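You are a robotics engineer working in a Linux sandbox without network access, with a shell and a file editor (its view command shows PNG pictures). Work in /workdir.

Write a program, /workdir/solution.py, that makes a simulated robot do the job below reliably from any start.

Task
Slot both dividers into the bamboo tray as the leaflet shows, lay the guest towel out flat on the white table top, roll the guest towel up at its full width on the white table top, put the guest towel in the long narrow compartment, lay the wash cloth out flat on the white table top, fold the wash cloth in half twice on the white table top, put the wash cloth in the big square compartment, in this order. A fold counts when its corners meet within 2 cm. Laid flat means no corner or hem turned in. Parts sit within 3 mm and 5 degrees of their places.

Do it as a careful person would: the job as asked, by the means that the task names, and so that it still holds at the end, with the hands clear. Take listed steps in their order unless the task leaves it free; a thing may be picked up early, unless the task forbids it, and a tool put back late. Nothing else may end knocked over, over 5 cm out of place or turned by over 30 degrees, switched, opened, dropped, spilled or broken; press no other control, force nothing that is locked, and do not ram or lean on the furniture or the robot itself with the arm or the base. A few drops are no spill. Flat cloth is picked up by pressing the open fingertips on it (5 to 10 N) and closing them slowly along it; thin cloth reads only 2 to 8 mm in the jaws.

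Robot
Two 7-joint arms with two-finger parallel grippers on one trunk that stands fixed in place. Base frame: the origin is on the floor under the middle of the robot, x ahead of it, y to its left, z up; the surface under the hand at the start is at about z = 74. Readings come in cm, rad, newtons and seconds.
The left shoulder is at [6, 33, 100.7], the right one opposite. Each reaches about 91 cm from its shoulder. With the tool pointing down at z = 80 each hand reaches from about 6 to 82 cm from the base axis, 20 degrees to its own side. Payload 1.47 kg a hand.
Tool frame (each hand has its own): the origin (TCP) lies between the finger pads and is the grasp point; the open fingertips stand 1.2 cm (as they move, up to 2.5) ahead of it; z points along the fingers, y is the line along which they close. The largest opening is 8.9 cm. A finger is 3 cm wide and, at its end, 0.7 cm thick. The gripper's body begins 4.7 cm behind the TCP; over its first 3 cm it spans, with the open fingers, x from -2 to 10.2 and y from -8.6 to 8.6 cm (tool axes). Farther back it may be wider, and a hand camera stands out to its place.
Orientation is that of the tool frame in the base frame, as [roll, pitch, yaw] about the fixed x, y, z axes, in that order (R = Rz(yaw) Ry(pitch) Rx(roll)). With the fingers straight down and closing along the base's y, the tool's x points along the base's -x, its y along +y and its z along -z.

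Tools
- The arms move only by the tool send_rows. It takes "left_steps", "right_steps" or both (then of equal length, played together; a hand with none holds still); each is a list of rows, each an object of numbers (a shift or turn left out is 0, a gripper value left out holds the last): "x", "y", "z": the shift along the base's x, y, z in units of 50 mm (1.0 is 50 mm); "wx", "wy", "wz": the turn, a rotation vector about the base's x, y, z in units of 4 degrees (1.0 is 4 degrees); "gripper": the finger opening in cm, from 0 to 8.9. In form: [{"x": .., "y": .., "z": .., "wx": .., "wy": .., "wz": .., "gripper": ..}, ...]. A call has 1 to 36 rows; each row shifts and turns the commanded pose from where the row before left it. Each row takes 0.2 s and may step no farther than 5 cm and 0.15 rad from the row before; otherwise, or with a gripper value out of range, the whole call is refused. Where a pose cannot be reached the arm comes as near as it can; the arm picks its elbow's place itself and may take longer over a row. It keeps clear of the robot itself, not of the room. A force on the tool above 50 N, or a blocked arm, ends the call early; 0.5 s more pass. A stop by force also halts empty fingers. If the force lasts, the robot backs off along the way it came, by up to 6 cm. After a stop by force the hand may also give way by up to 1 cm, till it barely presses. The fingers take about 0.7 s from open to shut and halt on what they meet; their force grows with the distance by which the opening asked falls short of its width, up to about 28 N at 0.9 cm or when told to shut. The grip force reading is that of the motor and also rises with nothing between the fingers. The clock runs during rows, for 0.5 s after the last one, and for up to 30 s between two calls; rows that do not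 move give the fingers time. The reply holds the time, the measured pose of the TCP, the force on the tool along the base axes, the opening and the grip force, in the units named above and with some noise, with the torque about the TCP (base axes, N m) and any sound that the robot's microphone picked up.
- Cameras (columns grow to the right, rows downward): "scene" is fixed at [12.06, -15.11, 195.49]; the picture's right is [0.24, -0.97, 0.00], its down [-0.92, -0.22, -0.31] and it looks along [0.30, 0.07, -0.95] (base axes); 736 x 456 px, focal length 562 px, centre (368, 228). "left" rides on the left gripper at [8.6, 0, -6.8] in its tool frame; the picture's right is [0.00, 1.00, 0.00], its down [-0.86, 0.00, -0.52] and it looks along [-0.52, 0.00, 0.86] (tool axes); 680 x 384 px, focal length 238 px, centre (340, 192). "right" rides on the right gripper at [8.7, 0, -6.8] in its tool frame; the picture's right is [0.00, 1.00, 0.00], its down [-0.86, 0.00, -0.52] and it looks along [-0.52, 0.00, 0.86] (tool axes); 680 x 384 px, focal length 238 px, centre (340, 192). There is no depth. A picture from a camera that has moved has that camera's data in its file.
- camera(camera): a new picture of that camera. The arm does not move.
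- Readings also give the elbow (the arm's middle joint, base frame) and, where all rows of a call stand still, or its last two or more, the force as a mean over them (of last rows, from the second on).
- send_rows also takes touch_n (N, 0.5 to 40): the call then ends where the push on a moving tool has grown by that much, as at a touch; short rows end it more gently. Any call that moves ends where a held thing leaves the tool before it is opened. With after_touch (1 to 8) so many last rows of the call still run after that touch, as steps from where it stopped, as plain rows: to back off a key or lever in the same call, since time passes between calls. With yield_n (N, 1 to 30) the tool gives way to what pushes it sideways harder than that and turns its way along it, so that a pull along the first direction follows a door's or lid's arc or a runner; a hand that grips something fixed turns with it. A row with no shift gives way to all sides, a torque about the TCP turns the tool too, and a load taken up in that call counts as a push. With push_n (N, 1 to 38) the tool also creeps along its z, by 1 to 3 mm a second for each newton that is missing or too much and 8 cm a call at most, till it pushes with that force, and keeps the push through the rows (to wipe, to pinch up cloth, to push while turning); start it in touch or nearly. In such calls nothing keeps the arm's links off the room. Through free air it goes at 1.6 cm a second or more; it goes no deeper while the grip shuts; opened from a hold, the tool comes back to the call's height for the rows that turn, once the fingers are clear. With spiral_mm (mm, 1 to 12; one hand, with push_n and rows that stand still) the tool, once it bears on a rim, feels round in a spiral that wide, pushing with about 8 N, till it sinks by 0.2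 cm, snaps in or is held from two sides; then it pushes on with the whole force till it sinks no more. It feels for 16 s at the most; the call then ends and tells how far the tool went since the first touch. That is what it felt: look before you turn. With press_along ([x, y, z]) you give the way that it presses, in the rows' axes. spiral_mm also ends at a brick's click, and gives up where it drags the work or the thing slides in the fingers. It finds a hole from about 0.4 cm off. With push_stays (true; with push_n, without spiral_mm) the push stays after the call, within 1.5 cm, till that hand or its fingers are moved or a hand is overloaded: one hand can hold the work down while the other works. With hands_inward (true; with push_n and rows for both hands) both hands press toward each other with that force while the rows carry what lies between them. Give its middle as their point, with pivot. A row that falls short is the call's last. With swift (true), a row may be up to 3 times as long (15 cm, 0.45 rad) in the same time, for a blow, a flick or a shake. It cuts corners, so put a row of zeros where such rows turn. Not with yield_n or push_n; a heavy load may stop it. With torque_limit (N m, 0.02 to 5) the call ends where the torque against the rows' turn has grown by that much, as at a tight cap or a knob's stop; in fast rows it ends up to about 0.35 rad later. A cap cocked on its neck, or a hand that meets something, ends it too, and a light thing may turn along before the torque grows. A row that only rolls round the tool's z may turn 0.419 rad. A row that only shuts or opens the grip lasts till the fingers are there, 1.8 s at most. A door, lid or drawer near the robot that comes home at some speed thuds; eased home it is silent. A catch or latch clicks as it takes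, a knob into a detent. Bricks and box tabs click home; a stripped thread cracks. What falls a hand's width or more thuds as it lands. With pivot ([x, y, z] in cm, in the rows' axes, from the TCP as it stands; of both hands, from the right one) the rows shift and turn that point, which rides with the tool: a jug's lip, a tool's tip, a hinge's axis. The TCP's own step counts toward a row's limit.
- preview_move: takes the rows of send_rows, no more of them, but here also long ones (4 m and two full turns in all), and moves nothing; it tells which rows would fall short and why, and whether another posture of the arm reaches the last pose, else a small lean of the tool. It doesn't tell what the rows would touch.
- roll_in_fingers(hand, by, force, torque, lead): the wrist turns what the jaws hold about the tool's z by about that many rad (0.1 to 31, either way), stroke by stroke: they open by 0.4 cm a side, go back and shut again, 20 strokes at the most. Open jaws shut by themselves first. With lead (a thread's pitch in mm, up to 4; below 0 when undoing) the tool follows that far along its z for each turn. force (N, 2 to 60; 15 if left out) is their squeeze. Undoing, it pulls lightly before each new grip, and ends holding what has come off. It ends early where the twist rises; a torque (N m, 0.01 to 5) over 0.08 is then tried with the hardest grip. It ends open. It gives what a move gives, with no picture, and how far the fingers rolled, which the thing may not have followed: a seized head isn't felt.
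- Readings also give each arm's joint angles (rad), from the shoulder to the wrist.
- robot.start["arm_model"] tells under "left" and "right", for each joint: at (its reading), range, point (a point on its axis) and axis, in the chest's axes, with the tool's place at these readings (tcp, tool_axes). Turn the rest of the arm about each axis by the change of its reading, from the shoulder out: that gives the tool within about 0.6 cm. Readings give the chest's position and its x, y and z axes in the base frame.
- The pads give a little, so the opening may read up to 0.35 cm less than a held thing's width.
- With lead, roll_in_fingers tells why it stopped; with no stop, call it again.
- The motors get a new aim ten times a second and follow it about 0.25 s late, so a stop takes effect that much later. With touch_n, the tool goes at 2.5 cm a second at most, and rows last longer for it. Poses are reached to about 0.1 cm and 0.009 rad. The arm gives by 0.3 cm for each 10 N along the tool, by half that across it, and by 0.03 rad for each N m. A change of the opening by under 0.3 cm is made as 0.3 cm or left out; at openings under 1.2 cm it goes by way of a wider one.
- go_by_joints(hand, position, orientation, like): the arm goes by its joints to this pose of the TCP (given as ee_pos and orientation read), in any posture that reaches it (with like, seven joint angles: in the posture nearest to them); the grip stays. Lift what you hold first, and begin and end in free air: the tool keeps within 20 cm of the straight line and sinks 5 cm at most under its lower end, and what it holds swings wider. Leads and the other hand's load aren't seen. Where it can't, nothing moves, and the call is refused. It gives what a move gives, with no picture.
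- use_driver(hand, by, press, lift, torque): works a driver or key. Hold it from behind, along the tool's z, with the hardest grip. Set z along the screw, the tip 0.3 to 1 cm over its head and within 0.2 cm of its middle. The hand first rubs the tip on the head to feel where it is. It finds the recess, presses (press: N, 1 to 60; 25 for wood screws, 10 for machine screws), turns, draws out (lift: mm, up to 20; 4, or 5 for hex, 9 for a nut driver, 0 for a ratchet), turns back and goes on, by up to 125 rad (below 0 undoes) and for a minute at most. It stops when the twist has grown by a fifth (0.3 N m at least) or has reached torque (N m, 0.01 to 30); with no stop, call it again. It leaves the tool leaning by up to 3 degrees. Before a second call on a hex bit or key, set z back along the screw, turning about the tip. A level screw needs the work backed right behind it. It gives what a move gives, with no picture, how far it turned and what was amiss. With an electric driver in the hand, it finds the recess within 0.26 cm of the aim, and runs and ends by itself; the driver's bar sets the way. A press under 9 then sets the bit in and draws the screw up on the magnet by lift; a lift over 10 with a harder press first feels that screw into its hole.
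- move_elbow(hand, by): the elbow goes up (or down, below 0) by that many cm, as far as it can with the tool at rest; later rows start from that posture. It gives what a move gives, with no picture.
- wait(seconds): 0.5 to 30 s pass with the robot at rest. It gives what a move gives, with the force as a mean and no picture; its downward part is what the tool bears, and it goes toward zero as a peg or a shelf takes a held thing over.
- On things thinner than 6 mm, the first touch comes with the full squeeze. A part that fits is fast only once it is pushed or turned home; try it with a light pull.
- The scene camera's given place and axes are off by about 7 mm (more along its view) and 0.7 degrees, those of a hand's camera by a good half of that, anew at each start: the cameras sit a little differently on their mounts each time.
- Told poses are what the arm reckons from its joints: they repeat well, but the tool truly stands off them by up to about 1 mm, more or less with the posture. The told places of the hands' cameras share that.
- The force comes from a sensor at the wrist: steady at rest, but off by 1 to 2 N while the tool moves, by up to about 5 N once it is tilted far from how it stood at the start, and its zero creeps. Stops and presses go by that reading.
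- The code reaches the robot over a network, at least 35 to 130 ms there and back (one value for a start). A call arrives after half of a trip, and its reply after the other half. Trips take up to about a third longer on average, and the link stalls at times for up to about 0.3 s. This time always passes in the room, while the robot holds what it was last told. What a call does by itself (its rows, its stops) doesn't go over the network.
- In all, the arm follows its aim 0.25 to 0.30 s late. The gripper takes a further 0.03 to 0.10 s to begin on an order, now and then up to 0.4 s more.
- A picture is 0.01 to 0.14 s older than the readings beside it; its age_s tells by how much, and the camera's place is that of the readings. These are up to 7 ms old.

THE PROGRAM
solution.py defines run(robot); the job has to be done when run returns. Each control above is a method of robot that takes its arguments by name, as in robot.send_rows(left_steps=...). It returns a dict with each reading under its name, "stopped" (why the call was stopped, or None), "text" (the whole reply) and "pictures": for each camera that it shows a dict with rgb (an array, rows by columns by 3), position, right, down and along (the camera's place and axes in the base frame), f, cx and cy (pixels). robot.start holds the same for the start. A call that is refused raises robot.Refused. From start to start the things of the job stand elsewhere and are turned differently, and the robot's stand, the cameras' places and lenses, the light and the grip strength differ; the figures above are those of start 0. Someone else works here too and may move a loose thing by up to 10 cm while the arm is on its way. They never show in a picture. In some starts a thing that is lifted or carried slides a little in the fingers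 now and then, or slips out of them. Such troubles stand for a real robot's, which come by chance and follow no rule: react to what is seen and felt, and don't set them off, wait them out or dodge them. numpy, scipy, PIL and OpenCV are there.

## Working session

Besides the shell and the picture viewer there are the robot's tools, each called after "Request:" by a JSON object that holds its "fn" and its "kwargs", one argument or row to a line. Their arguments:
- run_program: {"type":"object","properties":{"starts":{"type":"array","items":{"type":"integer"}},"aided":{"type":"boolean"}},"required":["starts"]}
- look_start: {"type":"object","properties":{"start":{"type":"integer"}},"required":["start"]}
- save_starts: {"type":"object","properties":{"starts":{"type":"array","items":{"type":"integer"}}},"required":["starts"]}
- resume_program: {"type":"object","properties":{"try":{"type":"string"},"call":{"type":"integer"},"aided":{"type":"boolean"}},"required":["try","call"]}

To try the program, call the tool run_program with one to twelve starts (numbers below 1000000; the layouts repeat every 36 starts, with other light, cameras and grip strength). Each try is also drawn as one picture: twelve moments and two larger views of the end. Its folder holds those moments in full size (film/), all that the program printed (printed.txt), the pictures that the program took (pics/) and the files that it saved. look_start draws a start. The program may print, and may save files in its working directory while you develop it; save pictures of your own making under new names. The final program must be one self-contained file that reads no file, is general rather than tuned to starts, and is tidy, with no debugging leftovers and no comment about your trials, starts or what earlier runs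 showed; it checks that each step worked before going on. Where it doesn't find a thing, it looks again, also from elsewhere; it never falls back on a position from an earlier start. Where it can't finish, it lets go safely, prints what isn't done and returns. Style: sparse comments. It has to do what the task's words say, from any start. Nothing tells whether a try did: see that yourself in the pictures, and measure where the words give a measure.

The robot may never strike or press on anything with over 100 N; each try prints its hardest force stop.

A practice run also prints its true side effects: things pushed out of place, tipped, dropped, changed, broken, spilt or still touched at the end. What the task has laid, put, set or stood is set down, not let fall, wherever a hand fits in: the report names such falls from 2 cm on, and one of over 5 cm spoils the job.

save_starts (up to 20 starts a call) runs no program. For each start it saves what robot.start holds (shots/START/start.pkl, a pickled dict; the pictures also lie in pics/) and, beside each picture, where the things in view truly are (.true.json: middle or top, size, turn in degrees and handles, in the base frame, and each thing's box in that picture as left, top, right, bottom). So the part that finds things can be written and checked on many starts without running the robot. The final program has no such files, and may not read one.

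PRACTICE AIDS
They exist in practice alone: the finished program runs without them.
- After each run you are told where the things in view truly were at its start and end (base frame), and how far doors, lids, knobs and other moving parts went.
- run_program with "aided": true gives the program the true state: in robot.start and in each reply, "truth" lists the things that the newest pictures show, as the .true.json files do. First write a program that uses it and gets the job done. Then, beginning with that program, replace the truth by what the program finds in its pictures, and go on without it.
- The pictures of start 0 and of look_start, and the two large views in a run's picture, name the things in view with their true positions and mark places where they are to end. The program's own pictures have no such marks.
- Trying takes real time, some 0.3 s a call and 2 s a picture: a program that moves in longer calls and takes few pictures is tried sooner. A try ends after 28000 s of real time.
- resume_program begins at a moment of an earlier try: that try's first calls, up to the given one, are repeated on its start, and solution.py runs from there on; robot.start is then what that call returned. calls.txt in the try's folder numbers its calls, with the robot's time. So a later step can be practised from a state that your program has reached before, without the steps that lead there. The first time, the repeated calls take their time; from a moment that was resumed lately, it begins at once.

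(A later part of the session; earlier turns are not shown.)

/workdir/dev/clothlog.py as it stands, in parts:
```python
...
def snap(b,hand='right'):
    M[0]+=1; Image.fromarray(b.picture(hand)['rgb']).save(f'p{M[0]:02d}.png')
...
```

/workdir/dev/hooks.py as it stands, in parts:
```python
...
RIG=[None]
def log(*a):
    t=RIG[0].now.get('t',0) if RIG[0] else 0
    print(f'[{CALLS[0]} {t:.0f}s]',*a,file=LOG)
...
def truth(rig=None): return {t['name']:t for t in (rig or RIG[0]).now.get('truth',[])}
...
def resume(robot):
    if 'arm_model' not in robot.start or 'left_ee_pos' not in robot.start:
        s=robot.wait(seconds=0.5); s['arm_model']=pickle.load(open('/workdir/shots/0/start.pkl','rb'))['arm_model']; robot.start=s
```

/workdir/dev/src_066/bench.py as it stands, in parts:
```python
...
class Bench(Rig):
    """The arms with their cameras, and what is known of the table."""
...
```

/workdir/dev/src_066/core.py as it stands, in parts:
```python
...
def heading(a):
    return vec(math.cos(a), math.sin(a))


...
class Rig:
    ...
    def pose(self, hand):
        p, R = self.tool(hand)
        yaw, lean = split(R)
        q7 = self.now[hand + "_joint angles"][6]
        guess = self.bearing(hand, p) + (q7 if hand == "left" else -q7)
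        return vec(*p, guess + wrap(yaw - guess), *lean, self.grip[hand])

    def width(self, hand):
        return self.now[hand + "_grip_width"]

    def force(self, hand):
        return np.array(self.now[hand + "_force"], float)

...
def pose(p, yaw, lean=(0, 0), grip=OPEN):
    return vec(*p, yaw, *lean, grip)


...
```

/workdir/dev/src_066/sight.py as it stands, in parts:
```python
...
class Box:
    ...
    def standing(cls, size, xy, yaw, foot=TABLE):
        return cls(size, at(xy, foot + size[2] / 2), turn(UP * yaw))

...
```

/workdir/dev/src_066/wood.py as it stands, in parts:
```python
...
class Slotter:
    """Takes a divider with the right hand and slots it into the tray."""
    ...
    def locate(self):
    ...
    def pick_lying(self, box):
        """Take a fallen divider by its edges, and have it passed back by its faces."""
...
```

```bash
cd /workdir; cut -c1-220 runs/067_start1300/printed.txt | head -120; cat src/wood.py
```

```text
Stopped: the long divider is not in its slots. Not done: slotting the long divider; slotting the short divider; clearing a place for the towel; laying out, rolling and stowing the guest towel; laying out, folding and sto
from bench import *

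# ---------------------------------------------------------------- dividers

FLOOR = TABLE + WALL
RIM = TABLE + TRAY[2]
BITE = 2.3  # from the TCP to the middle of a divider held by its faces


def seat(tray, size):
    """Where a divider belongs. The short one's x points at the tray's wall."""
    if size is LONG:
        return Box.standing(size, tray.point(vec(CROSS[0], 0, 0)), tray.yaw + math.pi / 2, FLOOR)
    middle = (CROSS[0] + LONG[1] / 2 + TRAY[0] / 2 - WALL) / 2
    return Box.standing(size, tray.point(vec(middle, CROSS[1], 0)), tray.yaw, FLOOR)


def axes(x, z):
    return np.array([x, np.cross(z, x), z]).T


class Slotter:
    """Takes a divider with the right hand and slots it into the tray."""

    def __init__(self, bench, size, name):
        self.b, self.size, self.name = bench, size, name
        self.held = None  # the divider in the tool's frame
        self.pointing = None  # where its +x pointed when it was last held

    # -- finding and taking

    def allowed(self, xy):
        return (xy[..., 0] < self.b.near + 44) | (xy[..., 1] > self.b.left - 89)

    def only_mine(self, view):
        if self.size is SHORT:
            view.hide(seat(self.b.tray, LONG), 0.9)
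        return view

    def locate(self):
        b = self.b
        for view in b.overviews("right"):
            if not b.track_tray(view):
                b.refind_tray()
            for middle, yaw in strips(self.only_mine(view), self.size[0], Grid((20, -90), (105, 45), 0.4), self.allowed):
                across = b.yaw("right", middle, yaw + math.pi / 2, math.pi)
                top = self.only_mine(b.look("right", eye_pose(at(middle - heading(across) * 3, 106), across + 0.15)))
                for middle, yaw in strips(top, self.size[0], Grid.around(middle, 26, 0.25), self.allowed)[:1]:
                    side = b.look("right", eye_pose(at(middle - heading(across) * 14, 99), across, 0.45))
                    views = [top, self.only_mine(side)]
                    box = fit_divider(views, self.size, middle, yaw)
                    if box:
                        return right_way_long(box, views, self.pointing) if self.size is LONG else box
        raise Failed(f"the {self.name} was not found")

    def hand_pose(self, hand, p, R, grip):
        yaw, lean = split(R)
        return pose(p, self.b.yaw(hand, p, yaw), lean, grip)

    def grasp_pose(self, box):
        """Over the divider's middle, leaning only as far as the reach demands."""
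        b = self.b
        goal = seat(b.tray, self.size)
        turns = [wrap(goal.yaw - box.yaw)] + [wrap(goal.yaw - box.yaw + math.pi)] * (self.size is SHORT)
        options = []
        for sign in (1, -1):
            yaw = b.yaw("right", box.p, angle(sign * box.R[:, 0]))
            for by in turns:
                end = b.yaw("right", goal.p, yaw + by)
                options.append((max(abs(yaw - b.bearing("right", box.p)), abs(end - b.bearing("right", goal.p))), sign))
        x, up = min(options)[1] * box.R[:, 0], box.R[:, 2] * np.sign(box.R[2, 2])
        away = box.R[:, 1] * np.sign(box.R[:, 1] @ (box.p - b.arms["right"].shoulder))
        for lean in np.arange(0, 0.85, 0.02):
            z = away * math.sin(lean) - up * math.cos(lean)
            P = self.hand_pose("right", box.p + up - z * (BITE - 1), axes(x, z), 3.2 + 1.5 * lean)
            if b.slack("right", P) > 0.5:
                return P
        raise Failed(f"the {self.name} is out of reach")

    def shows(self, view, box, y, z):
        """The share of a line along the box that looks like a divider."""
        line = np.linspace(-1, 1, 40)[:, None] * vec(self.size[0] / 2 - 1.5, 0, 0) + vec(0, y, z)
        kinds = view.kinds(box.point(line))
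        return (kinds == WALNUT).sum() / max((kinds != HIDDEN).sum(), 8)

    def pick_standing(self, box):
        b = self.b
        P = self.grasp_pose(box)
        view = self.only_mine(b.look("right", backed(P, 10, OPEN)))
        if max(self.shows(view, box, y, 2.4 * np.sign(box.R[2, 2])) for y in np.linspace(-0.8, 0.8, 9)) < 0.8:
            return False
        b.go({"right": backed(P, 5)})
        b.settle({"right": backed(P, 5)})
        if not b.move({"right": P}, 5, touch_n=5):
            b.send({"right": [{"gripper": g} for g in (2.0, 1.2, 0.0, 0.0)]})
            if 0.2 < b.width("right") < 0.9:
                self.take_hold(box)
                P = b.pose("right")
                b.go({"right": backed(P, 3)}, 5)
                b.go({"right": b.within_reach("right", backed(P, 10), 0.3)}, 15)
                return True
        b.go({"right": [moved(b.pose("right"), grip=P[6]), backed(P, 10)]}, 10)
        return False

    def take_hold(self, box):
        """The jaws turn the divider into their own plane."""
        p, R = self.b.tool("right")
        sign = np.sign(box.R[:, 0] @ R[:, 0])
        self.held = Box(self.size, vec((box.p - p) @ R[:, 0], 0, BITE), np.diag([sign, -sign, -1]))

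    def drag(self, box, by):
        """Slide a lying divider with a fingertip."""
        b = self.b
        away = unit((box.p - b.arms["right"].shoulder)[:2])
        for lean in np.arange(0, 0.9, 0.05):
            z = down(0, away * lean)[:, 2]
            P = pose(box.p + UP * 1.5 - z * tip_reach(0), b.bearing("right", box.p), away * lean, 0)
            if b.slack("right", P) > 1.5:
                break
        b.travel({"right": P}, 88)
        b.move({"right": moved(P, dz=-2)}, 3, touch_n=3)
        b.move({"right": moved(b.pose("right"), *by)}, 4, push_n=5)
        b.go({"right": b.within_reach("right", moved(b.pose("right"), dz=8))})

    def gripping(self, hand, box, grip, opening):
        """The pose of a hand that has `grip`, its place and axes in the divider's frame."""
        return self.hand_pose(hand, box.point(grip[0]), box.R @ grip[1], opening)

    def pick_lying(self, box):
        """Take a fallen divider by its edges, and have it passed back by its faces."""
        b = self.b
        face = vec(0, np.sign(box.R[2, 1]), 0)
        edges = min(((face * (tip_reach(5) - 0.3), axes(vec(s, 0, 0), -face)) for s in (1, -1)),
                    key=lambda g: b.twist("right", self.gripping("right", box, g, 0)))
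        P = self.gripping("right", box, edges, 6.6)
        if b.slack("right", P) < 1:
            self.drag(box, unit((b.arms["right"].shoulder - box.p)[:2]) * (3 - b.slack("right", P)))
            return False
        b.travel({"right": backed(P, 5)}, 90)
        b.settle({"right": backed(P, 5)})
        touched = b.move({"right": backed(P, -0.9)}, 3, touch_n=3)
        if (b.pose("right") - P)[2] > 0.3:
            b.go({"right": backed(P, 6)})
            aside = unit(box.R[:2, 2])
            inside = norm((box.p - b.tray.p)[:2]) < 17
            self.drag(box, aside * 2.5 * np.sign(aside @ ((b.tray.p if inside else P[:3] * vec(0, 1, 1)) - box.p)[:2]))
            return False
        P = backed(b.pose("right"), 0.45 if touched else 0.7)
        b.go({"right": P}, 5)
        b.send({"right": [{"gripper": g} for g in (5.8, 5.2, 4.6, 3.5, 3.5)]})
        if abs(b.width("right") - self.size[2]) > 0.5:
            b.go({"right": [P, backed(P, 8)]}, 10)
            return False
        self.held = Box(self.size, -edges[0] @ edges[1], edges[1].T)
        b.go({"right": b.within_reach("right", moved(b.pose("right"), dz=12))}, 10)
        self.turn_up(face, edges)
        return True

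    def turn_up(self, face, edges):
        b = self.b
        x = edges[1][:, 0]
        foot = (vec(0, 0, -BITE) - x * 7.5, axes(-x, UP))
        head = (vec(0, 0, BITE), axes(x, -UP))
        z, y = unit(vec(0, -1, -1)), unit(vec(0, -1, 1)) * face[1]
        first = Box(self.size, vec(48, 0, 92), axes(np.cross(y, z), z))
        second = Box(self.size, first.p, turn(vec(-math.pi / 4, 0, 0)) @ first.R)
        b.travel({"right": self.gripping("right", first, edges, 3.5),
                  "left": backed(self.gripping("left", first, foot, 3.5), 9)}, 94, 18)
        for giver, taker, box, grip in (("right", "left", first, foot), ("left", "right", second, head)):
            if taker == "right":
                b.go({"left": self.gripping("left", box, foot, 0), "right": backed(self.gripping("right", box, head, 3.5), 9)}, 15)
            b.move({taker: self.gripping(taker, box, grip, 3.5)}, 6, touch_n=8)
            b.send({taker: [{"gripper": g} for g in (2.0, 1.2, 0.0, 0.0)]})
            self.check_hold(taker)
            P = moved(b.pose(giver), grip=b.width(giver) + 2.5)
            b.go({giver: [P, P, P, backed(P, 9)]}, 12)
        self.held = Box(self.size, -head[0] @ head[1], head[1].T)
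        P = b.pose("right")
        b.go({"left": b.rest_pose("left"), "right": pose(moved(P, dy=-12)[:3], P[3], grip=0)}, 18)

    # -- carrying and slotting

    def in_hand(self):
        p, R = self.b.tool("right")
        return Box(self.size, p + R @ self.held.p, R @ self.held.R)

    def hand_for(self, box):
        R = box.R @ self.held.R.T
        return self.hand_pose("right", box.p - R @ self.held.p, R, 0)

    def over_seat(self, height):
        P = self.hand_for(seat(self.b.tray, self.size))
        return moved(P, dz=height - P[2])

    def carry(self):
        b = self.b
        if self.size is SHORT:
            twists = []
            for self.held in (self.held.reversed(), self.held):
                twists.append((b.twist("right", self.over_seat(90)), self.held))
            self.held = min(twists, key=lambda t: t[0])[1]
        here = b.pose("right")
        clear = pose(vec(min(here[0], b.near + 22), here[1], 89), here[3], grip=0)
        b.go({"right": [clear, self.over_seat(89)]}, 18)

    def check_hold(self, hand="right"):
        if self.b.width(hand) < 0.2:
            raise Slipped(self.name)

    def aim(self):
        """See where the tray is now and how the divider sits in the jaws."""
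        b = self.b
        for _ in range(3):
            view = b.look("right", self.over_seat(91), 88)
            self.check_hold()
            if b.track_tray(view):
                box = fit(self.in_hand(), [view], (WALNUT,), vec(0, 0.2, 0, 0, 0, 0.01), (12, 6, 3, 2))[0]
                p, R = b.tool("right")
                self.held = Box(self.size, (box.p - p) @ R, R.T @ box.R)
                return
            b.refind_tray()
        raise Failed("the tray was lost from sight")

    def square_up(self):
        """Press the divider's lower edge on the tray's rim: that levels it and tells how deep it is held."""
        b = self.b
        goal = seat(b.tray, self.size)
        x, y, _ = TRAY / 2 - WALL / 2
        walls = [vec(-x, 0, 0), vec(x, 0, 0)] if self.size is LONG else [vec(5.9, y, 0), vec(5.9, -y, 0)]
        poses = [self.hand_for(Box.standing(self.size, b.tray.point(w), goal.yaw, RIM)) for w in walls]
        P = max(poses, key=lambda Q: min(b.slack("right", Q), 4))
        b.go({"right": [moved(P, dz=6), moved(P, dz=3.5)]}, 18)
        b.settle({"right": moved(P, dz=3.5)})
        if b.move({"right": moved(P, dz=-1.2)}, 1.8, touch_n=11):
            self.held.p[2] += b.pose("right")[2] - P[2]
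        b.go({"right": moved(b.pose("right"), dz=4.5)}, 12)

    def slot(self, inset, aside):
        """Dip one end into its slot, feel it up to the slot's back, level the divider and push it home."""
        b = self.b
        goal = seat(b.tray, self.size)
        end = -1 if self.size is SHORT else np.sign(self.held.R[0, 0])
        top, dip = (FLOOR + LONG[2] if self.size is SHORT else RIM), 0.9
        corner = vec(end * self.size[0] / 2, 0, -self.size[2] / 2)

        def stage(z, tilt):
            R = goal.R @ turn(vec(0, end * tilt, 0))
            spot = at(goal.point(corner - vec(end * inset, aside, 0)), z)
            return self.hand_for(Box(self.size, spot - R @ corner, R))

        b.go({"right": [moved(stage(top + 1, 0.055), dz=2.5), stage(top + 1, 0.055)]}, 15)
        b.settle({"right": stage(top + 1, 0.055)})
        torque = b.feel("right")[1]

        def caught():
            return abs((b.feel("right")[1] - torque) @ goal.R[:, 1]) > 0.22

        if b.move({"right": stage(top - dip, 0.055)}, 2, touch_n=4) or caught():
            return False
        force = b.force("right")
        while inset > -1.5:
            inset -= 0.1
            b.move({"right": stage(top - dip, 0.055)}, 2)
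            if (force - b.force("right")) @ goal.R[:, 0] * end > 0.8:
                inset += 0.12
                break
        if b.move({"right": [stage(top - dip, 0.055), stage(RIM - dip, 0)]}, 1.5, touch_n=4) or caught():
            return False
        b.move({"right": stage(FLOOR - 1, 0)}, 3, touch_n=12)
        return b.pose("right")[2] < stage(FLOOR, 0)[2] + 1.2

    def insert(self):
        b = self.b
        for inset, aside in ((0.4, 0), (0.2, 0), (0.7, 0), (0.4, 0.1), (0.4, -0.1), (1.2, 0), (-0.3, 0), (1.8, 0), (2.5, 0)):
            self.aim()
            self.square_up()
            done = self.slot(inset, aside)
            self.check_hold()
            P = b.pose("right")
            if done:
                b.go({"right": [moved(P, grip=1.5), moved(P, grip=3), moved(P, grip=3), moved(P, dz=6, grip=3)]}, 12)
                return
            b.go({"right": moved(P, dz=6)}, 6)
        raise Failed(f"the {self.name} does not go into its slots")

    def seated(self):
        """Press on its top to feel that it is right down, and look."""
        b = self.b
        goal = seat(b.tray, self.size)
        P = pose(at(goal.p, FLOOR + self.size[2] + tip_reach(0)), b.pose("right")[3], grip=0)
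        b.go({"right": [moved(P, dz=4), moved(P, dz=4), moved(P, dz=1.5)]}, 10)
        b.move({"right": moved(P, dz=-1)}, 2, touch_n=12)
        if abs(b.pose("right")[2] - P[2]) > 0.35:
            return False
        across = b.yaw("right", goal.p, goal.yaw + math.pi / 2, math.pi)
        view = b.look("right", eye_pose(at(goal.p[:2] - heading(across) * 12, 106), across, 0.2))
        if not b.track_tray(view):
            b.refind_tray()
            return self.seated()
        goal = seat(b.tray, self.size)
        behind = np.sign((goal.p - view.pic["position"]) @ goal.R[:, 1])
        return max(self.shows(view, goal, 0, z) for z in (1.9, 2.2, 2.5)) > 0.8 and self.shows(view, goal, behind, 2.5) < 0.5

    def run(self):
        b = self.b
        for _ in range(8):
            try:
                box = self.locate()
                if self.pick_standing(box) if abs(box.R[2, 2]) > 0.6 else self.pick_lying(box):
                    self.carry()
                    self.insert()
                    if self.seated():
                        return
            except (Slipped, Blocked):
                if self.held:
                    self.pointing = self.in_hand().R[:, 0]
                b.finish()
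            self.held = None
        raise Failed(f"the {self.name} is not in its slots")
```

View /workdir/runs/067_start1300/film.png

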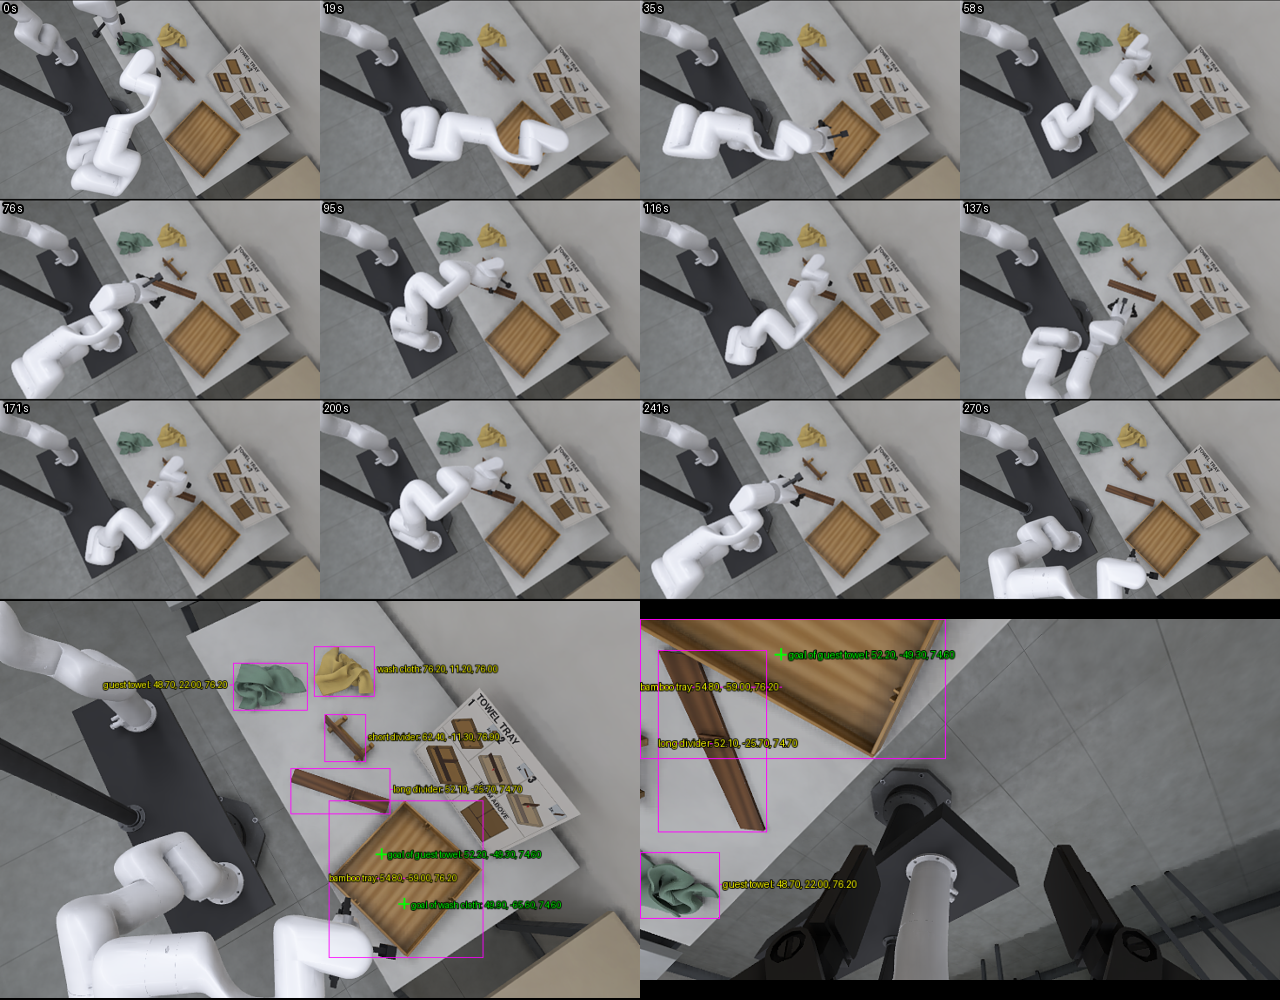

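```bash
cd /workdir; cut -c1-260 runs/067_start1300/log.txt | head -70; sed -n 25,75p runs/067_start1300/calls.txt | cut -c1-200
```

```text
[20 35s] survey -> None 
[29 45s] locate -> Box([ 67.21 -10.59  76.78],-79.8) 
[39 62s] pick_standing -> True 
[40 65s] SLIPPED stopped in row 11 (right hand): the held thing lef (array([ 54.96, -31.34,  88.97]), 0.0)
[42 71s] finish -> None 
[53 84s] locate -> Box([ 56.05 -22.39  74.16],-50.6) 
[60 98s] pick_lying -> False 
[69 110s] locate -> Box([ 55.45 -22.93  74.19],-50.4) 
[76 124s] pick_lying -> False 
[87 138s] locate -> Box([ 54.86 -23.37  74.16],-50.2) 
[94 153s] pick_lying -> False 
[103 165s] locate -> Box([ 54.32 -23.84  74.14],-50.3) 
[110 180s] pick_lying -> False 
[121 195s] locate -> Box([ 53.73 -24.26  74.21],-50.6) 
[128 210s] pick_lying -> False 
[137 223s] locate -> Box([ 53.18 -24.82  74.23],-50.2) 
[144 237s] pick_lying -> False 
[155 250s] locate -> Box([ 52.58 -25.26  74.19],-50.1) 
[162 264s] pick_lying -> False 
[164 270s] finish -> None 
[164 270s] END
25 42.0 s send_rows
26 42.1 s camera
27 44.5 s send_rows
28 45.3 s send_rows
29 45.4 s camera
30 51.0 s send_rows
31 52.6 s send_rows
32 52.6 s camera
33 53.6 s send_rows
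34 54.4 s send_rows
35 55.2 s send_rows
36 57.8 s send_rows
37 59.8 s send_rows
38 61.0 s send_rows
39 62.3 s send_rows
40 65.1 s send_rows
41 67.3 s send_rows
42 70.9 s send_rows
43 72.5 s send_rows
44 74.7 s go_by_joints
45 75.9 s send_rows
46 76.7 s send_rows
47 76.7 s camera
48 80.1 s send_rows
49 80.9 s send_rows
50 81.0 s camera
51 83.3 s send_rows
52 84.1 s send_rows
53 84.1 s camera
54 89.3 s send_rows
55 90.1 s send_rows
56 90.9 s send_rows
57 93.8 s send_rows
58 94.6 s send_rows
59 96.3 s send_rows
60 97.9 s send_rows
61 102.1 s send_rows
62 102.9 s send_rows
63 102.9 s camera
64 106.3 s send_rows
65 107.0 s send_rows
66 107.1 s camera
67 109.5 s send_rows
68 110.3 s send_rows
69 110.4 s camera
70 115.7 s send_rows
71 116.5 s send_rows
72 117.3 s send_rows
73 120.1 s send_rows
74 120.9 s send_rows
75 122.7 s send_rows
```

```bash
cd /workdir; cat dev/vs.py; ls runs/067_start1312 | tr '\n' ' '; python3 dev/vs.py 6 260 '067_start1309/m*.png' '067_start1312/m*.png' '067_start1321/m*.png' '067_start1327/m*.png' '067_start1315/m*.png' '067_start1303/m*.png'
```

```text
import sys,glob; sys.path.insert(0,'/workdir/dev')
from dv import *
# vs.py cols width pattern...
fs=[f for p in sys.argv[3:] for f in sorted(glob.glob('/workdir/runs/'+p))]
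ims=[]
for f in fs:
    im=np.array(Image.open(f).convert('RGB')); cv2.putText(im,f.split('start')[-1].split('/')[0],(3,im.shape[0]-5),0,.7,(255,0,255),2); ims.append(im)
grid(ims,int(sys.argv[1]),int(sys.argv[2])); print(len(ims))
calls.txt film film.png log.txt m01.pkl m01.png m02.pkl m02.png m03.pkl m03.png m04.pkl m04.png m05.pkl m05.png m06.pkl m06.png pics printed.txt solution.py t247.pkl t247.png t334.pkl t334.png t548.pkl t548.png t648.pkl t648.png v01.pkl v01w.png v02.pkl v02w.png v03.pkl v03g.png v04.pkl v04g.png v05.pkl v05g.png v06.pkl v06g.png v07.pkl v07g.png v08.pkl v08g.png v09.pkl v09g.png v10.pkl v10g.png v11.pkl v11g.png v12.pkl v12w.png v13.pkl v13w.png v14.pkl v14w.png v15.pkl v15w.png v16.pkl v16w.png v17.pkl v17w.png v18.pkl v18w.png v19.pkl v19w.png v20.pkl v20w.png v21.pkl v21w.png v22.pkl v22w.png v23.pkl v23w.png v24.pkl v24w.png v25.pkl v25w.png v26.pkl v26w.png v27.pkl v27w.png v28.pkl v28w.png v29.pkl v29w.png v30.pkl v30w.png v31.pkl v31w.png v32.pkl v32w.png v33.pkl v33w.png v34.pkl v34w.png 21
```

View /workdir/dev/a.png

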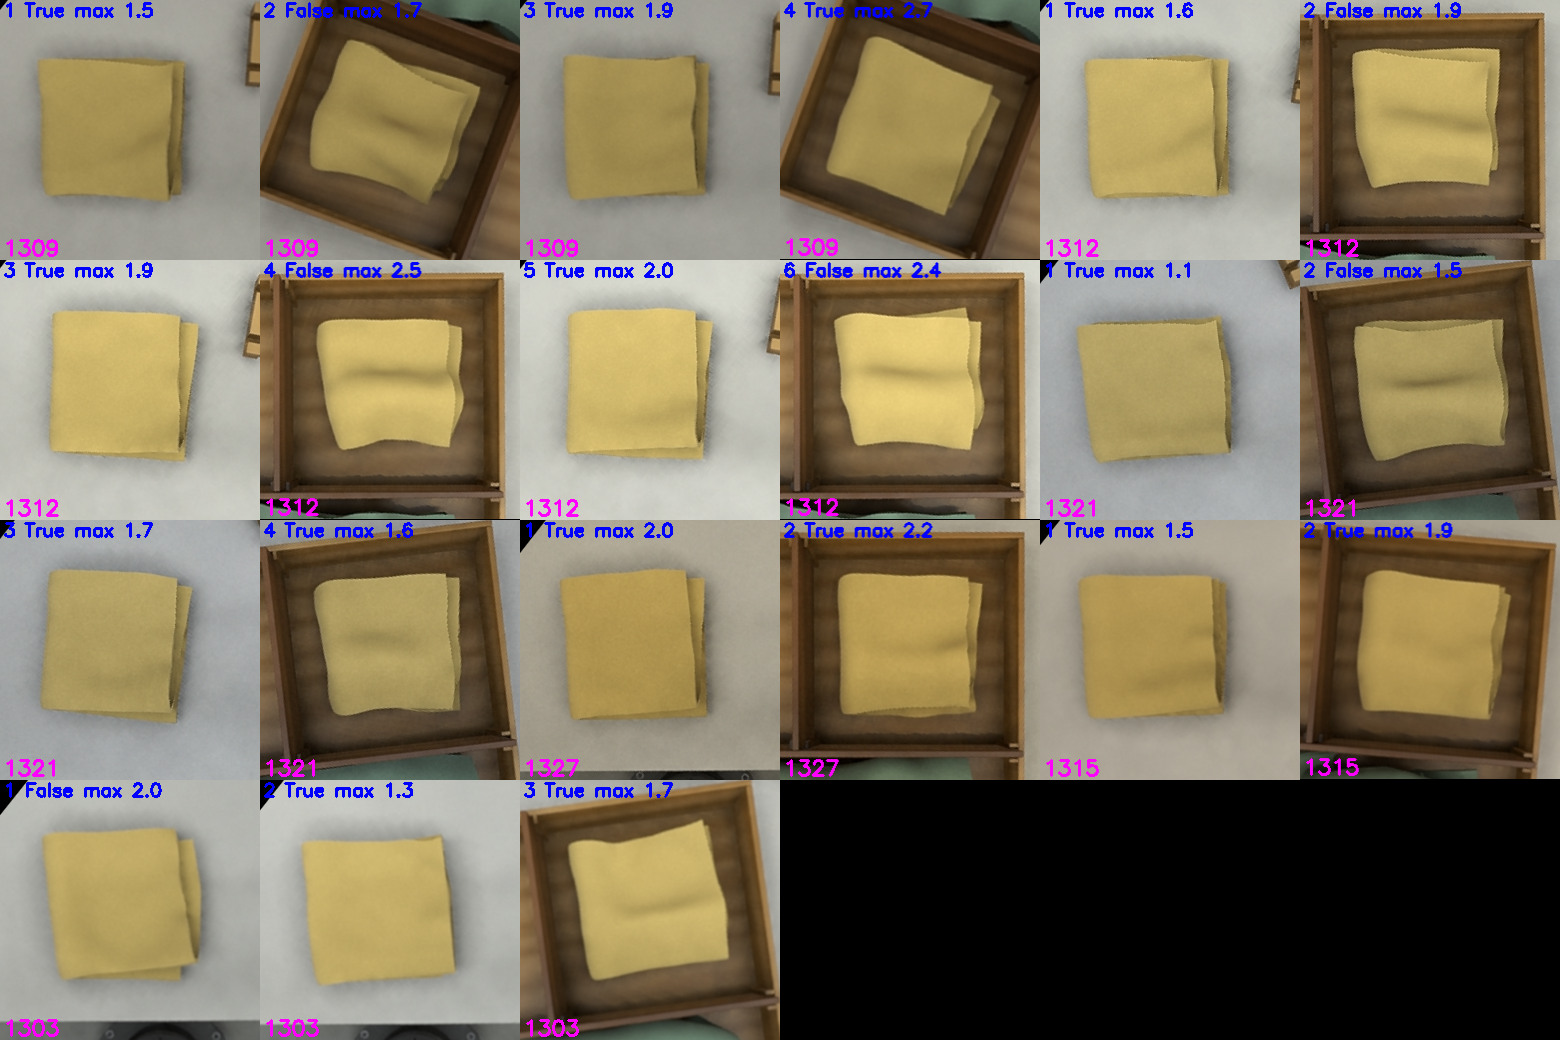

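```bash
cd /workdir; cat dev/hooks.py; grep -n "^TRAY\|^LONG\|^SHORT\|^CROSS\|^WALL\|^TABLE" src/sight.py; sed -n '/^def fit_divider/,$p' src/sight.py; ls runs/067_start1300/pics | tr '\n' ' '
```

```text
import sys; sys.path[:0]=['/workdir/src','/workdir/dev']
import numpy as np, math, pickle, time, functools, traceback
import core
from core import *
np.set_printoptions(precision=2,suppress=True,linewidth=200)
LOG=open('log.txt','a',buffering=1)
RIG=[None]
def log(*a):
    t=RIG[0].now.get('t',0) if RIG[0] else 0
    print(f'[{CALLS[0]} {t:.0f}s]',*a,file=LOG)
CALLS=[0]
def truth(rig=None): return {t['name']:t for t in (rig or RIG[0]).now.get('truth',[])}
_take=Rig.take
def take(self,r):
    RIG[0]=self; CALLS[0]+=1
    r=_take(self,r)
    for k in r:
        if 'sound' in k or 'heard' in k: log('SOUND',k,r[k])
    return r
Rig.take=take
_send=Rig.send
def send(self,rows,**o):
    try: r=_send(self,rows,**o)
    except Slipped as e: log('SLIPPED',str(e)[:50],*[(self.pose(h)[:3],self.width(h)) for h in rows]); raise
    if r and not ("touch_n" in o and "as much as was asked" in r): log("STOP",o,r[:110],*[(self.pose(h)[:3],self.force(h)) for h in rows])
    return r
Rig.send=send
def fmt(v):
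    if hasattr(v,'yaw') and hasattr(v,'size'): return f'Box({v.p},{math.degrees(v.yaw):.1f})'
    if isinstance(v,(float,np.floating)): return f'{v:.2f}'
    if isinstance(v,(tuple,list)): return '('+', '.join(fmt(x) for x in v[:8])+')'
    s=str(v); return type(v).__name__ if ' object at ' in s or len(s)>150 else s
def trace(owner,name,after=None):
    f=getattr(owner,name)
    @functools.wraps(f)
    def g(*a,**k):
        r=f(*a,**k); log(name,'->',fmt(r),after(*a,**k) if after else ''); return r
    setattr(owner,name,g)
def resume(robot):
    if 'arm_model' not in robot.start or 'left_ee_pos' not in robot.start:
        s=robot.wait(seconds=0.5); s['arm_model']=pickle.load(open('/workdir/shots/0/start.pkl','rb'))['arm_model']; robot.start=s
5:TABLE = 74.0
6:TRAY = vec(30.8, 34.2, 4.5)
7:WALL = 0.6
8:LONG = vec(32.8, 0.6, 5.0)
9:SHORT = vec(19.3, 0.6, 5.0)
10:CROSS = vec(-5.0, 3.8)  # where the dividers meet, in the tray's frame
def fit_divider(views, size, middle, yaw):
    """A divider in any attitude, from a strip in the first view and its looks in the others."""
    gains = [np.where(v.kind == WALNUT, 1, np.where(v.kind == HIDDEN, 0, -1)).astype(np.int8) for v in views]
    spot = project(views[0].pic, at(middle, TABLE + 3))
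    guesses = []
    for roll in np.radians(np.arange(-75, 91, 15)):
        for pitch in (-0.24, -0.12, 0, 0.12, 0.24):
            R = turn(UP * yaw) @ turn(vec(0, pitch, 0)) @ turn(vec(roll, 0, 0))
            lowest = TABLE + np.abs(R[2]) @ size / 2
            for z in np.arange(lowest, TABLE + 8.5, 0.7):
                box = Box(size, on_plane(views[0].pic, spot, z), R)
                guesses.append((sum(int(g[silhouette(v.pic, box)].sum()) for v, g in zip(views, gains)), box))
    guesses.sort(key=lambda g: -g[0])
    fits = [fit(box, views, (WALNUT,), vec(2, 1, 1, 0.2, 0.1, 0.1), (8, 5, 3, 2))[:2] for _, box in guesses[:6]]
    box, share = max(fits, key=lambda f: f[1])
    if share < 0.35:
        return None
    if box.R[2, 2] > 0.985 and abs(box.R[2, 0]) < 0.035:
        box = Box(size, box.p, turn(UP * box.yaw))
        box = fit(box, views[:1], (WALNUT,), vec(1, 0.3, 0.05, 0, 0, 0.02), (3, 2))[0]
    return box


def right_way_long(box, views, known=None):
    """The long divider with its ribs on its -y face and toward +x. `known` is where +x pointed last."""
    if known is not None and box.R[:, 0] @ known < 0:
        box = box.reversed()
    standing = abs(box.R[2, 2]) > 0.5
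    if standing and known is not None:
        return box
    others = [box.reversed()] if standing else [box.nudged(vec(0, 0, 0, math.pi, 0, 0))]
    if not standing and known is None:
        others += [box.reversed(), others[0].reversed()]
    options = [box] + others
    facing = [max((b.p - v.pic["position"]) @ b.R[:, 1] for v in views) for b in options]
    scores = [np.mean([v.ripple(b.point(vec(CROSS[1], -0.85, 1.2)), b.R[:, 0]) or 0 for v in views])
              * (standing or f > 0) for b, f in zip(options, facing)]
    return options[np.argmax(scores) if max(scores) > 0.6 else np.argmin(facing)]
000_left.json 000_left.png 000_right.json 000_right.png 000_scene.json 000_scene.png 005_left.json 005_left.png 008_right.json 008_right.png 014_right.json 014_right.png 018_right.json 018_right.png 022_right.json 022_right.png 026_right.json 026_right.png 029_right.json 029_right.png 033_right.json 033_right.png 036_right.json 036_right.png 040_right.json 040_right.png 059_right.json 059_right.png 063_right.json 063_right.png 066_right.json 066_right.png 079_right.json 079_right.png 082_right.json 082_right.png 086_right.json 086_right.png 101_right.json 101_right.png 104_right.json 104_right.png 108_right.json 108_right.png 120_right.json 120_right.png 123_right.json 123_right.png 126_right.json 126_right.png 140_right.json 140_right.png 144_right.json 144_right.png 147_right.json 147_right.png 159_right.json 159_right.png 162_right.json 162_right.png 165_right.json 165_right.png 179_right.json 179_right.png 182_right.json 182_right.png 185_right.json 185_right.png 
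```

```bash
cd /workdir; cat > solution.py <<'EOF'
import sys; sys.path[:0]=['/workdir/dev']
from clothlog import *
def run(robot):
    resume(robot); b=Bench(robot); RIG[0]=b
    b.near,b.left=33.8,55.3
    b.tray=Box.standing(TRAY,vec(54.8,-59,76.2),math.radians(-75))
    s=Slotter(b,LONG,'long divider'); s.pointing=vec(*heading(math.radians(-80)),0)
    _s=Rig.send
    def send(self,rows,**o):
        r=_s(self,rows,**o); log('sent',o,r and r[:30],self.pose('right'),self.width('right'),self.force('right'),self.now['right_grasp_force'])
        if self.pose('right')[2]<85: snap(b); log(truth().get('long divider'))
        return r
    box=s.locate(); log(box.p,box.R,truth().get('long divider'))
    Rig.send=send
    log(s.pick_lying(box))
EOF
```

```text
(no output)
```

Request:
{"fn": "resume_program", "kwargs": {
  "try": "067_start1300",
  "call": 42,
  "aided": true
}}

```text
start 1300: the program ran to its end; ended at 104 s after 29 calls; force stops 0; side effects: none; picture: runs/068_start1300/film.png
truly, at the start (base frame, cm): bamboo tray middle [54.8, -59.0, 76.2], turned -75.0 degrees; long divider middle [67.0, -10.5, 76.9], turned -80.0 degrees; short divider middle [62.4, -11.3, 76.9], turned -80.0 degrees; guest towel middle [48.7, 22.0, 76.2], its own corners [[37.5, 18.1, 74.5], [51.7, 12.2, 76.8], [61.2, 11.9, 74.4], [40.8, 24.8, 78.7]], 28% lying open; white table top top [69.0, -15.0, 74.0], turned -90.0 degrees; long narrow compartment top [52.2, -49.3, 74.6], turned -75.0 degrees; wash cloth middle [76.2, 11.2, 76.0], its own corners [[81.3, -0.6, 74.3], [78.8, 12.7, 74.2], [79.7, 21.6, 74.3], [65.2, 7.1, 74.8]], 32% lying open; big square compartment top [49.9, -65.6, 74.6], turned -75.0 degrees
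truly, at the end (base frame, cm): bamboo tray middle [54.8, -59.0, 76.2], turned -75.0 degrees; long divider middle [54.4, -23.9, 74.7], turned -52.0 degrees; short divider middle [62.4, -11.3, 76.9], turned -80.0 degrees; guest towel middle [48.7, 22.0, 76.2], its own corners [[37.5, 18.1, 74.5], [51.7, 12.2, 76.8], [61.2, 11.9, 74.4], [40.8, 24.8, 78.7]], 28% lying open; long narrow compartment top [52.2, -49.3, 74.6], turned -75.0 degrees; wash cloth middle [76.2, 11.2, 76.0], its own corners [[81.3, -0.6, 74.3], [78.8, 12.7, 74.2], [79.7, 21.6, 74.3], [65.2, 7.1, 74.8]], 32% lying open; big square compartment top [49.9, -65.6, 74.6], turned -75.0 degrees; divider rack middle [65.0, -11.6, 74.9], turned -80.0 degrees; leaflet middle [90.5, -47.2, 87.3], turned -90.0 degrees
```

```bash
cd /workdir; cut -c1-330 runs/068_start1300/log.txt; python3 dev/vs.py 3 520 '068_start1300/p0*.png'
```

```text
[11 84s] [ 55.81 -22.19  74.25] [[ 0.63 -0.13  0.76]
 [-0.77 -0.11  0.62]
 [ 0.   -0.98 -0.17]] {'name': 'long divider', 'centre': [56.2, -22.4, 74.7], 'size': [32.8, 1.4, 5.0], 'yaw': -51.0, 'tilt': 90, 'foot_top_z': [74.0, 75.4]}
[12 90s] sent {} None [ 56.75 -21.45  81.2   -0.89  -0.13  -0.12   6.6 ] 6.59 [0.7 0.1 0. ] 0.0
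[13 90s] {'name': 'long divider', 'centre': [56.2, -22.4, 74.7], 'size': [32.8, 1.4, 5.0], 'yaw': -51.0, 'tilt': 90, 'foot_top_z': [74.0, 75.4]}
[14 91s] sent {} None [ 56.72 -21.37  81.02  -0.89  -0.13  -0.12   6.6 ] 6.59 [ 0.2  0.1 -0.1] 0.0
[15 91s] {'name': 'long divider', 'centre': [56.2, -22.4, 74.7], 'size': [32.8, 1.4, 5.0], 'yaw': -51.0, 'tilt': 90, 'foot_top_z': [74.0, 75.4]}
[16 92s] sent {} None [ 56.68 -21.41  81.17  -0.89  -0.13  -0.11   6.6 ] 6.59 [0.3 0.2 0. ] 0.0
[17 92s] {'name': 'long divider', 'centre': [56.2, -22.4, 74.7], 'size': [32.8, 1.4, 5.0], 'yaw': -51.0, 'tilt': 90, 'foot_top_z': [74.0, 75.4]}
[18 95s] sent {'touch_n': 3} stopped in row 10 (right hand) [ 56.13 -21.94  76.54  -0.88  -0.13  -0.11   6.6 ] 6.59 [-0.4 -0.2  1.2] 0.0
[19 95s] {'name': 'long divider', 'centre': [56.2, -22.4, 74.7], 'size': [32.8, 1.4, 5.0], 'yaw': -51.0, 'tilt': 90, 'foot_top_z': [74.0, 75.4]}
[20 96s] sent {} None [ 56.91 -21.29  82.12  -0.89  -0.14  -0.11   6.6 ] 6.59 [ 0.3 -0.2 -0.2] 0.0
[21 96s] {'name': 'long divider', 'centre': [56.2, -22.4, 74.7], 'size': [32.8, 1.4, 5.0], 'yaw': -51.0, 'tilt': 90, 'foot_top_z': [74.0, 75.4]}
[22 100s] sent {} None [ 55.79 -22.13  78.22   0.41   0.    -0.01   0.  ] 0.0 [ 0.6 -0.1  0.1] 17.6
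[23 100s] {'name': 'long divider', 'centre': [56.2, -22.4, 74.7], 'size': [32.8, 1.4, 5.0], 'yaw': -51.0, 'tilt': 90, 'foot_top_z': [74.0, 75.4]}
[24 101s] sent {'touch_n': 3} stopped in row 4 (right hand): [ 55.81 -22.2   77.     0.41   0.    -0.01   0.  ] 0.0 [0.2 0.6 1. ] 16.8
[25 101s] {'name': 'long divider', 'centre': [56.2, -22.3, 74.7], 'size': [32.8, 1.4, 5.0], 'yaw': -51.0, 'tilt': 90, 'foot_top_z': [74.0, 75.4]}
[26 103s] sent {'push_n': 5} None [ 54.07 -23.76  76.99   0.41   0.     0.     0.  ] 0.0 [1.3 1.9 5.1] 14.6
[27 103s] {'name': 'long divider', 'centre': [54.5, -23.8, 74.7], 'size': [32.8, 1.4, 5.0], 'yaw': -52.0, 'tilt': 90, 'foot_top_z': [74.0, 75.4]}
[28 104s] sent {} None [ 53.87 -23.81  84.73   0.41  -0.    -0.     0.  ] 0.0 [0.3 0.5 0.1] 17.0
[29 104s] {'name': 'long divider', 'centre': [54.4, -23.9, 74.7], 'size': [32.8, 1.4, 5.0], 'yaw': -52.0, 'tilt': 90, 'foot_top_z': [74.0, 75.4]}
[29 104s] False
9
```

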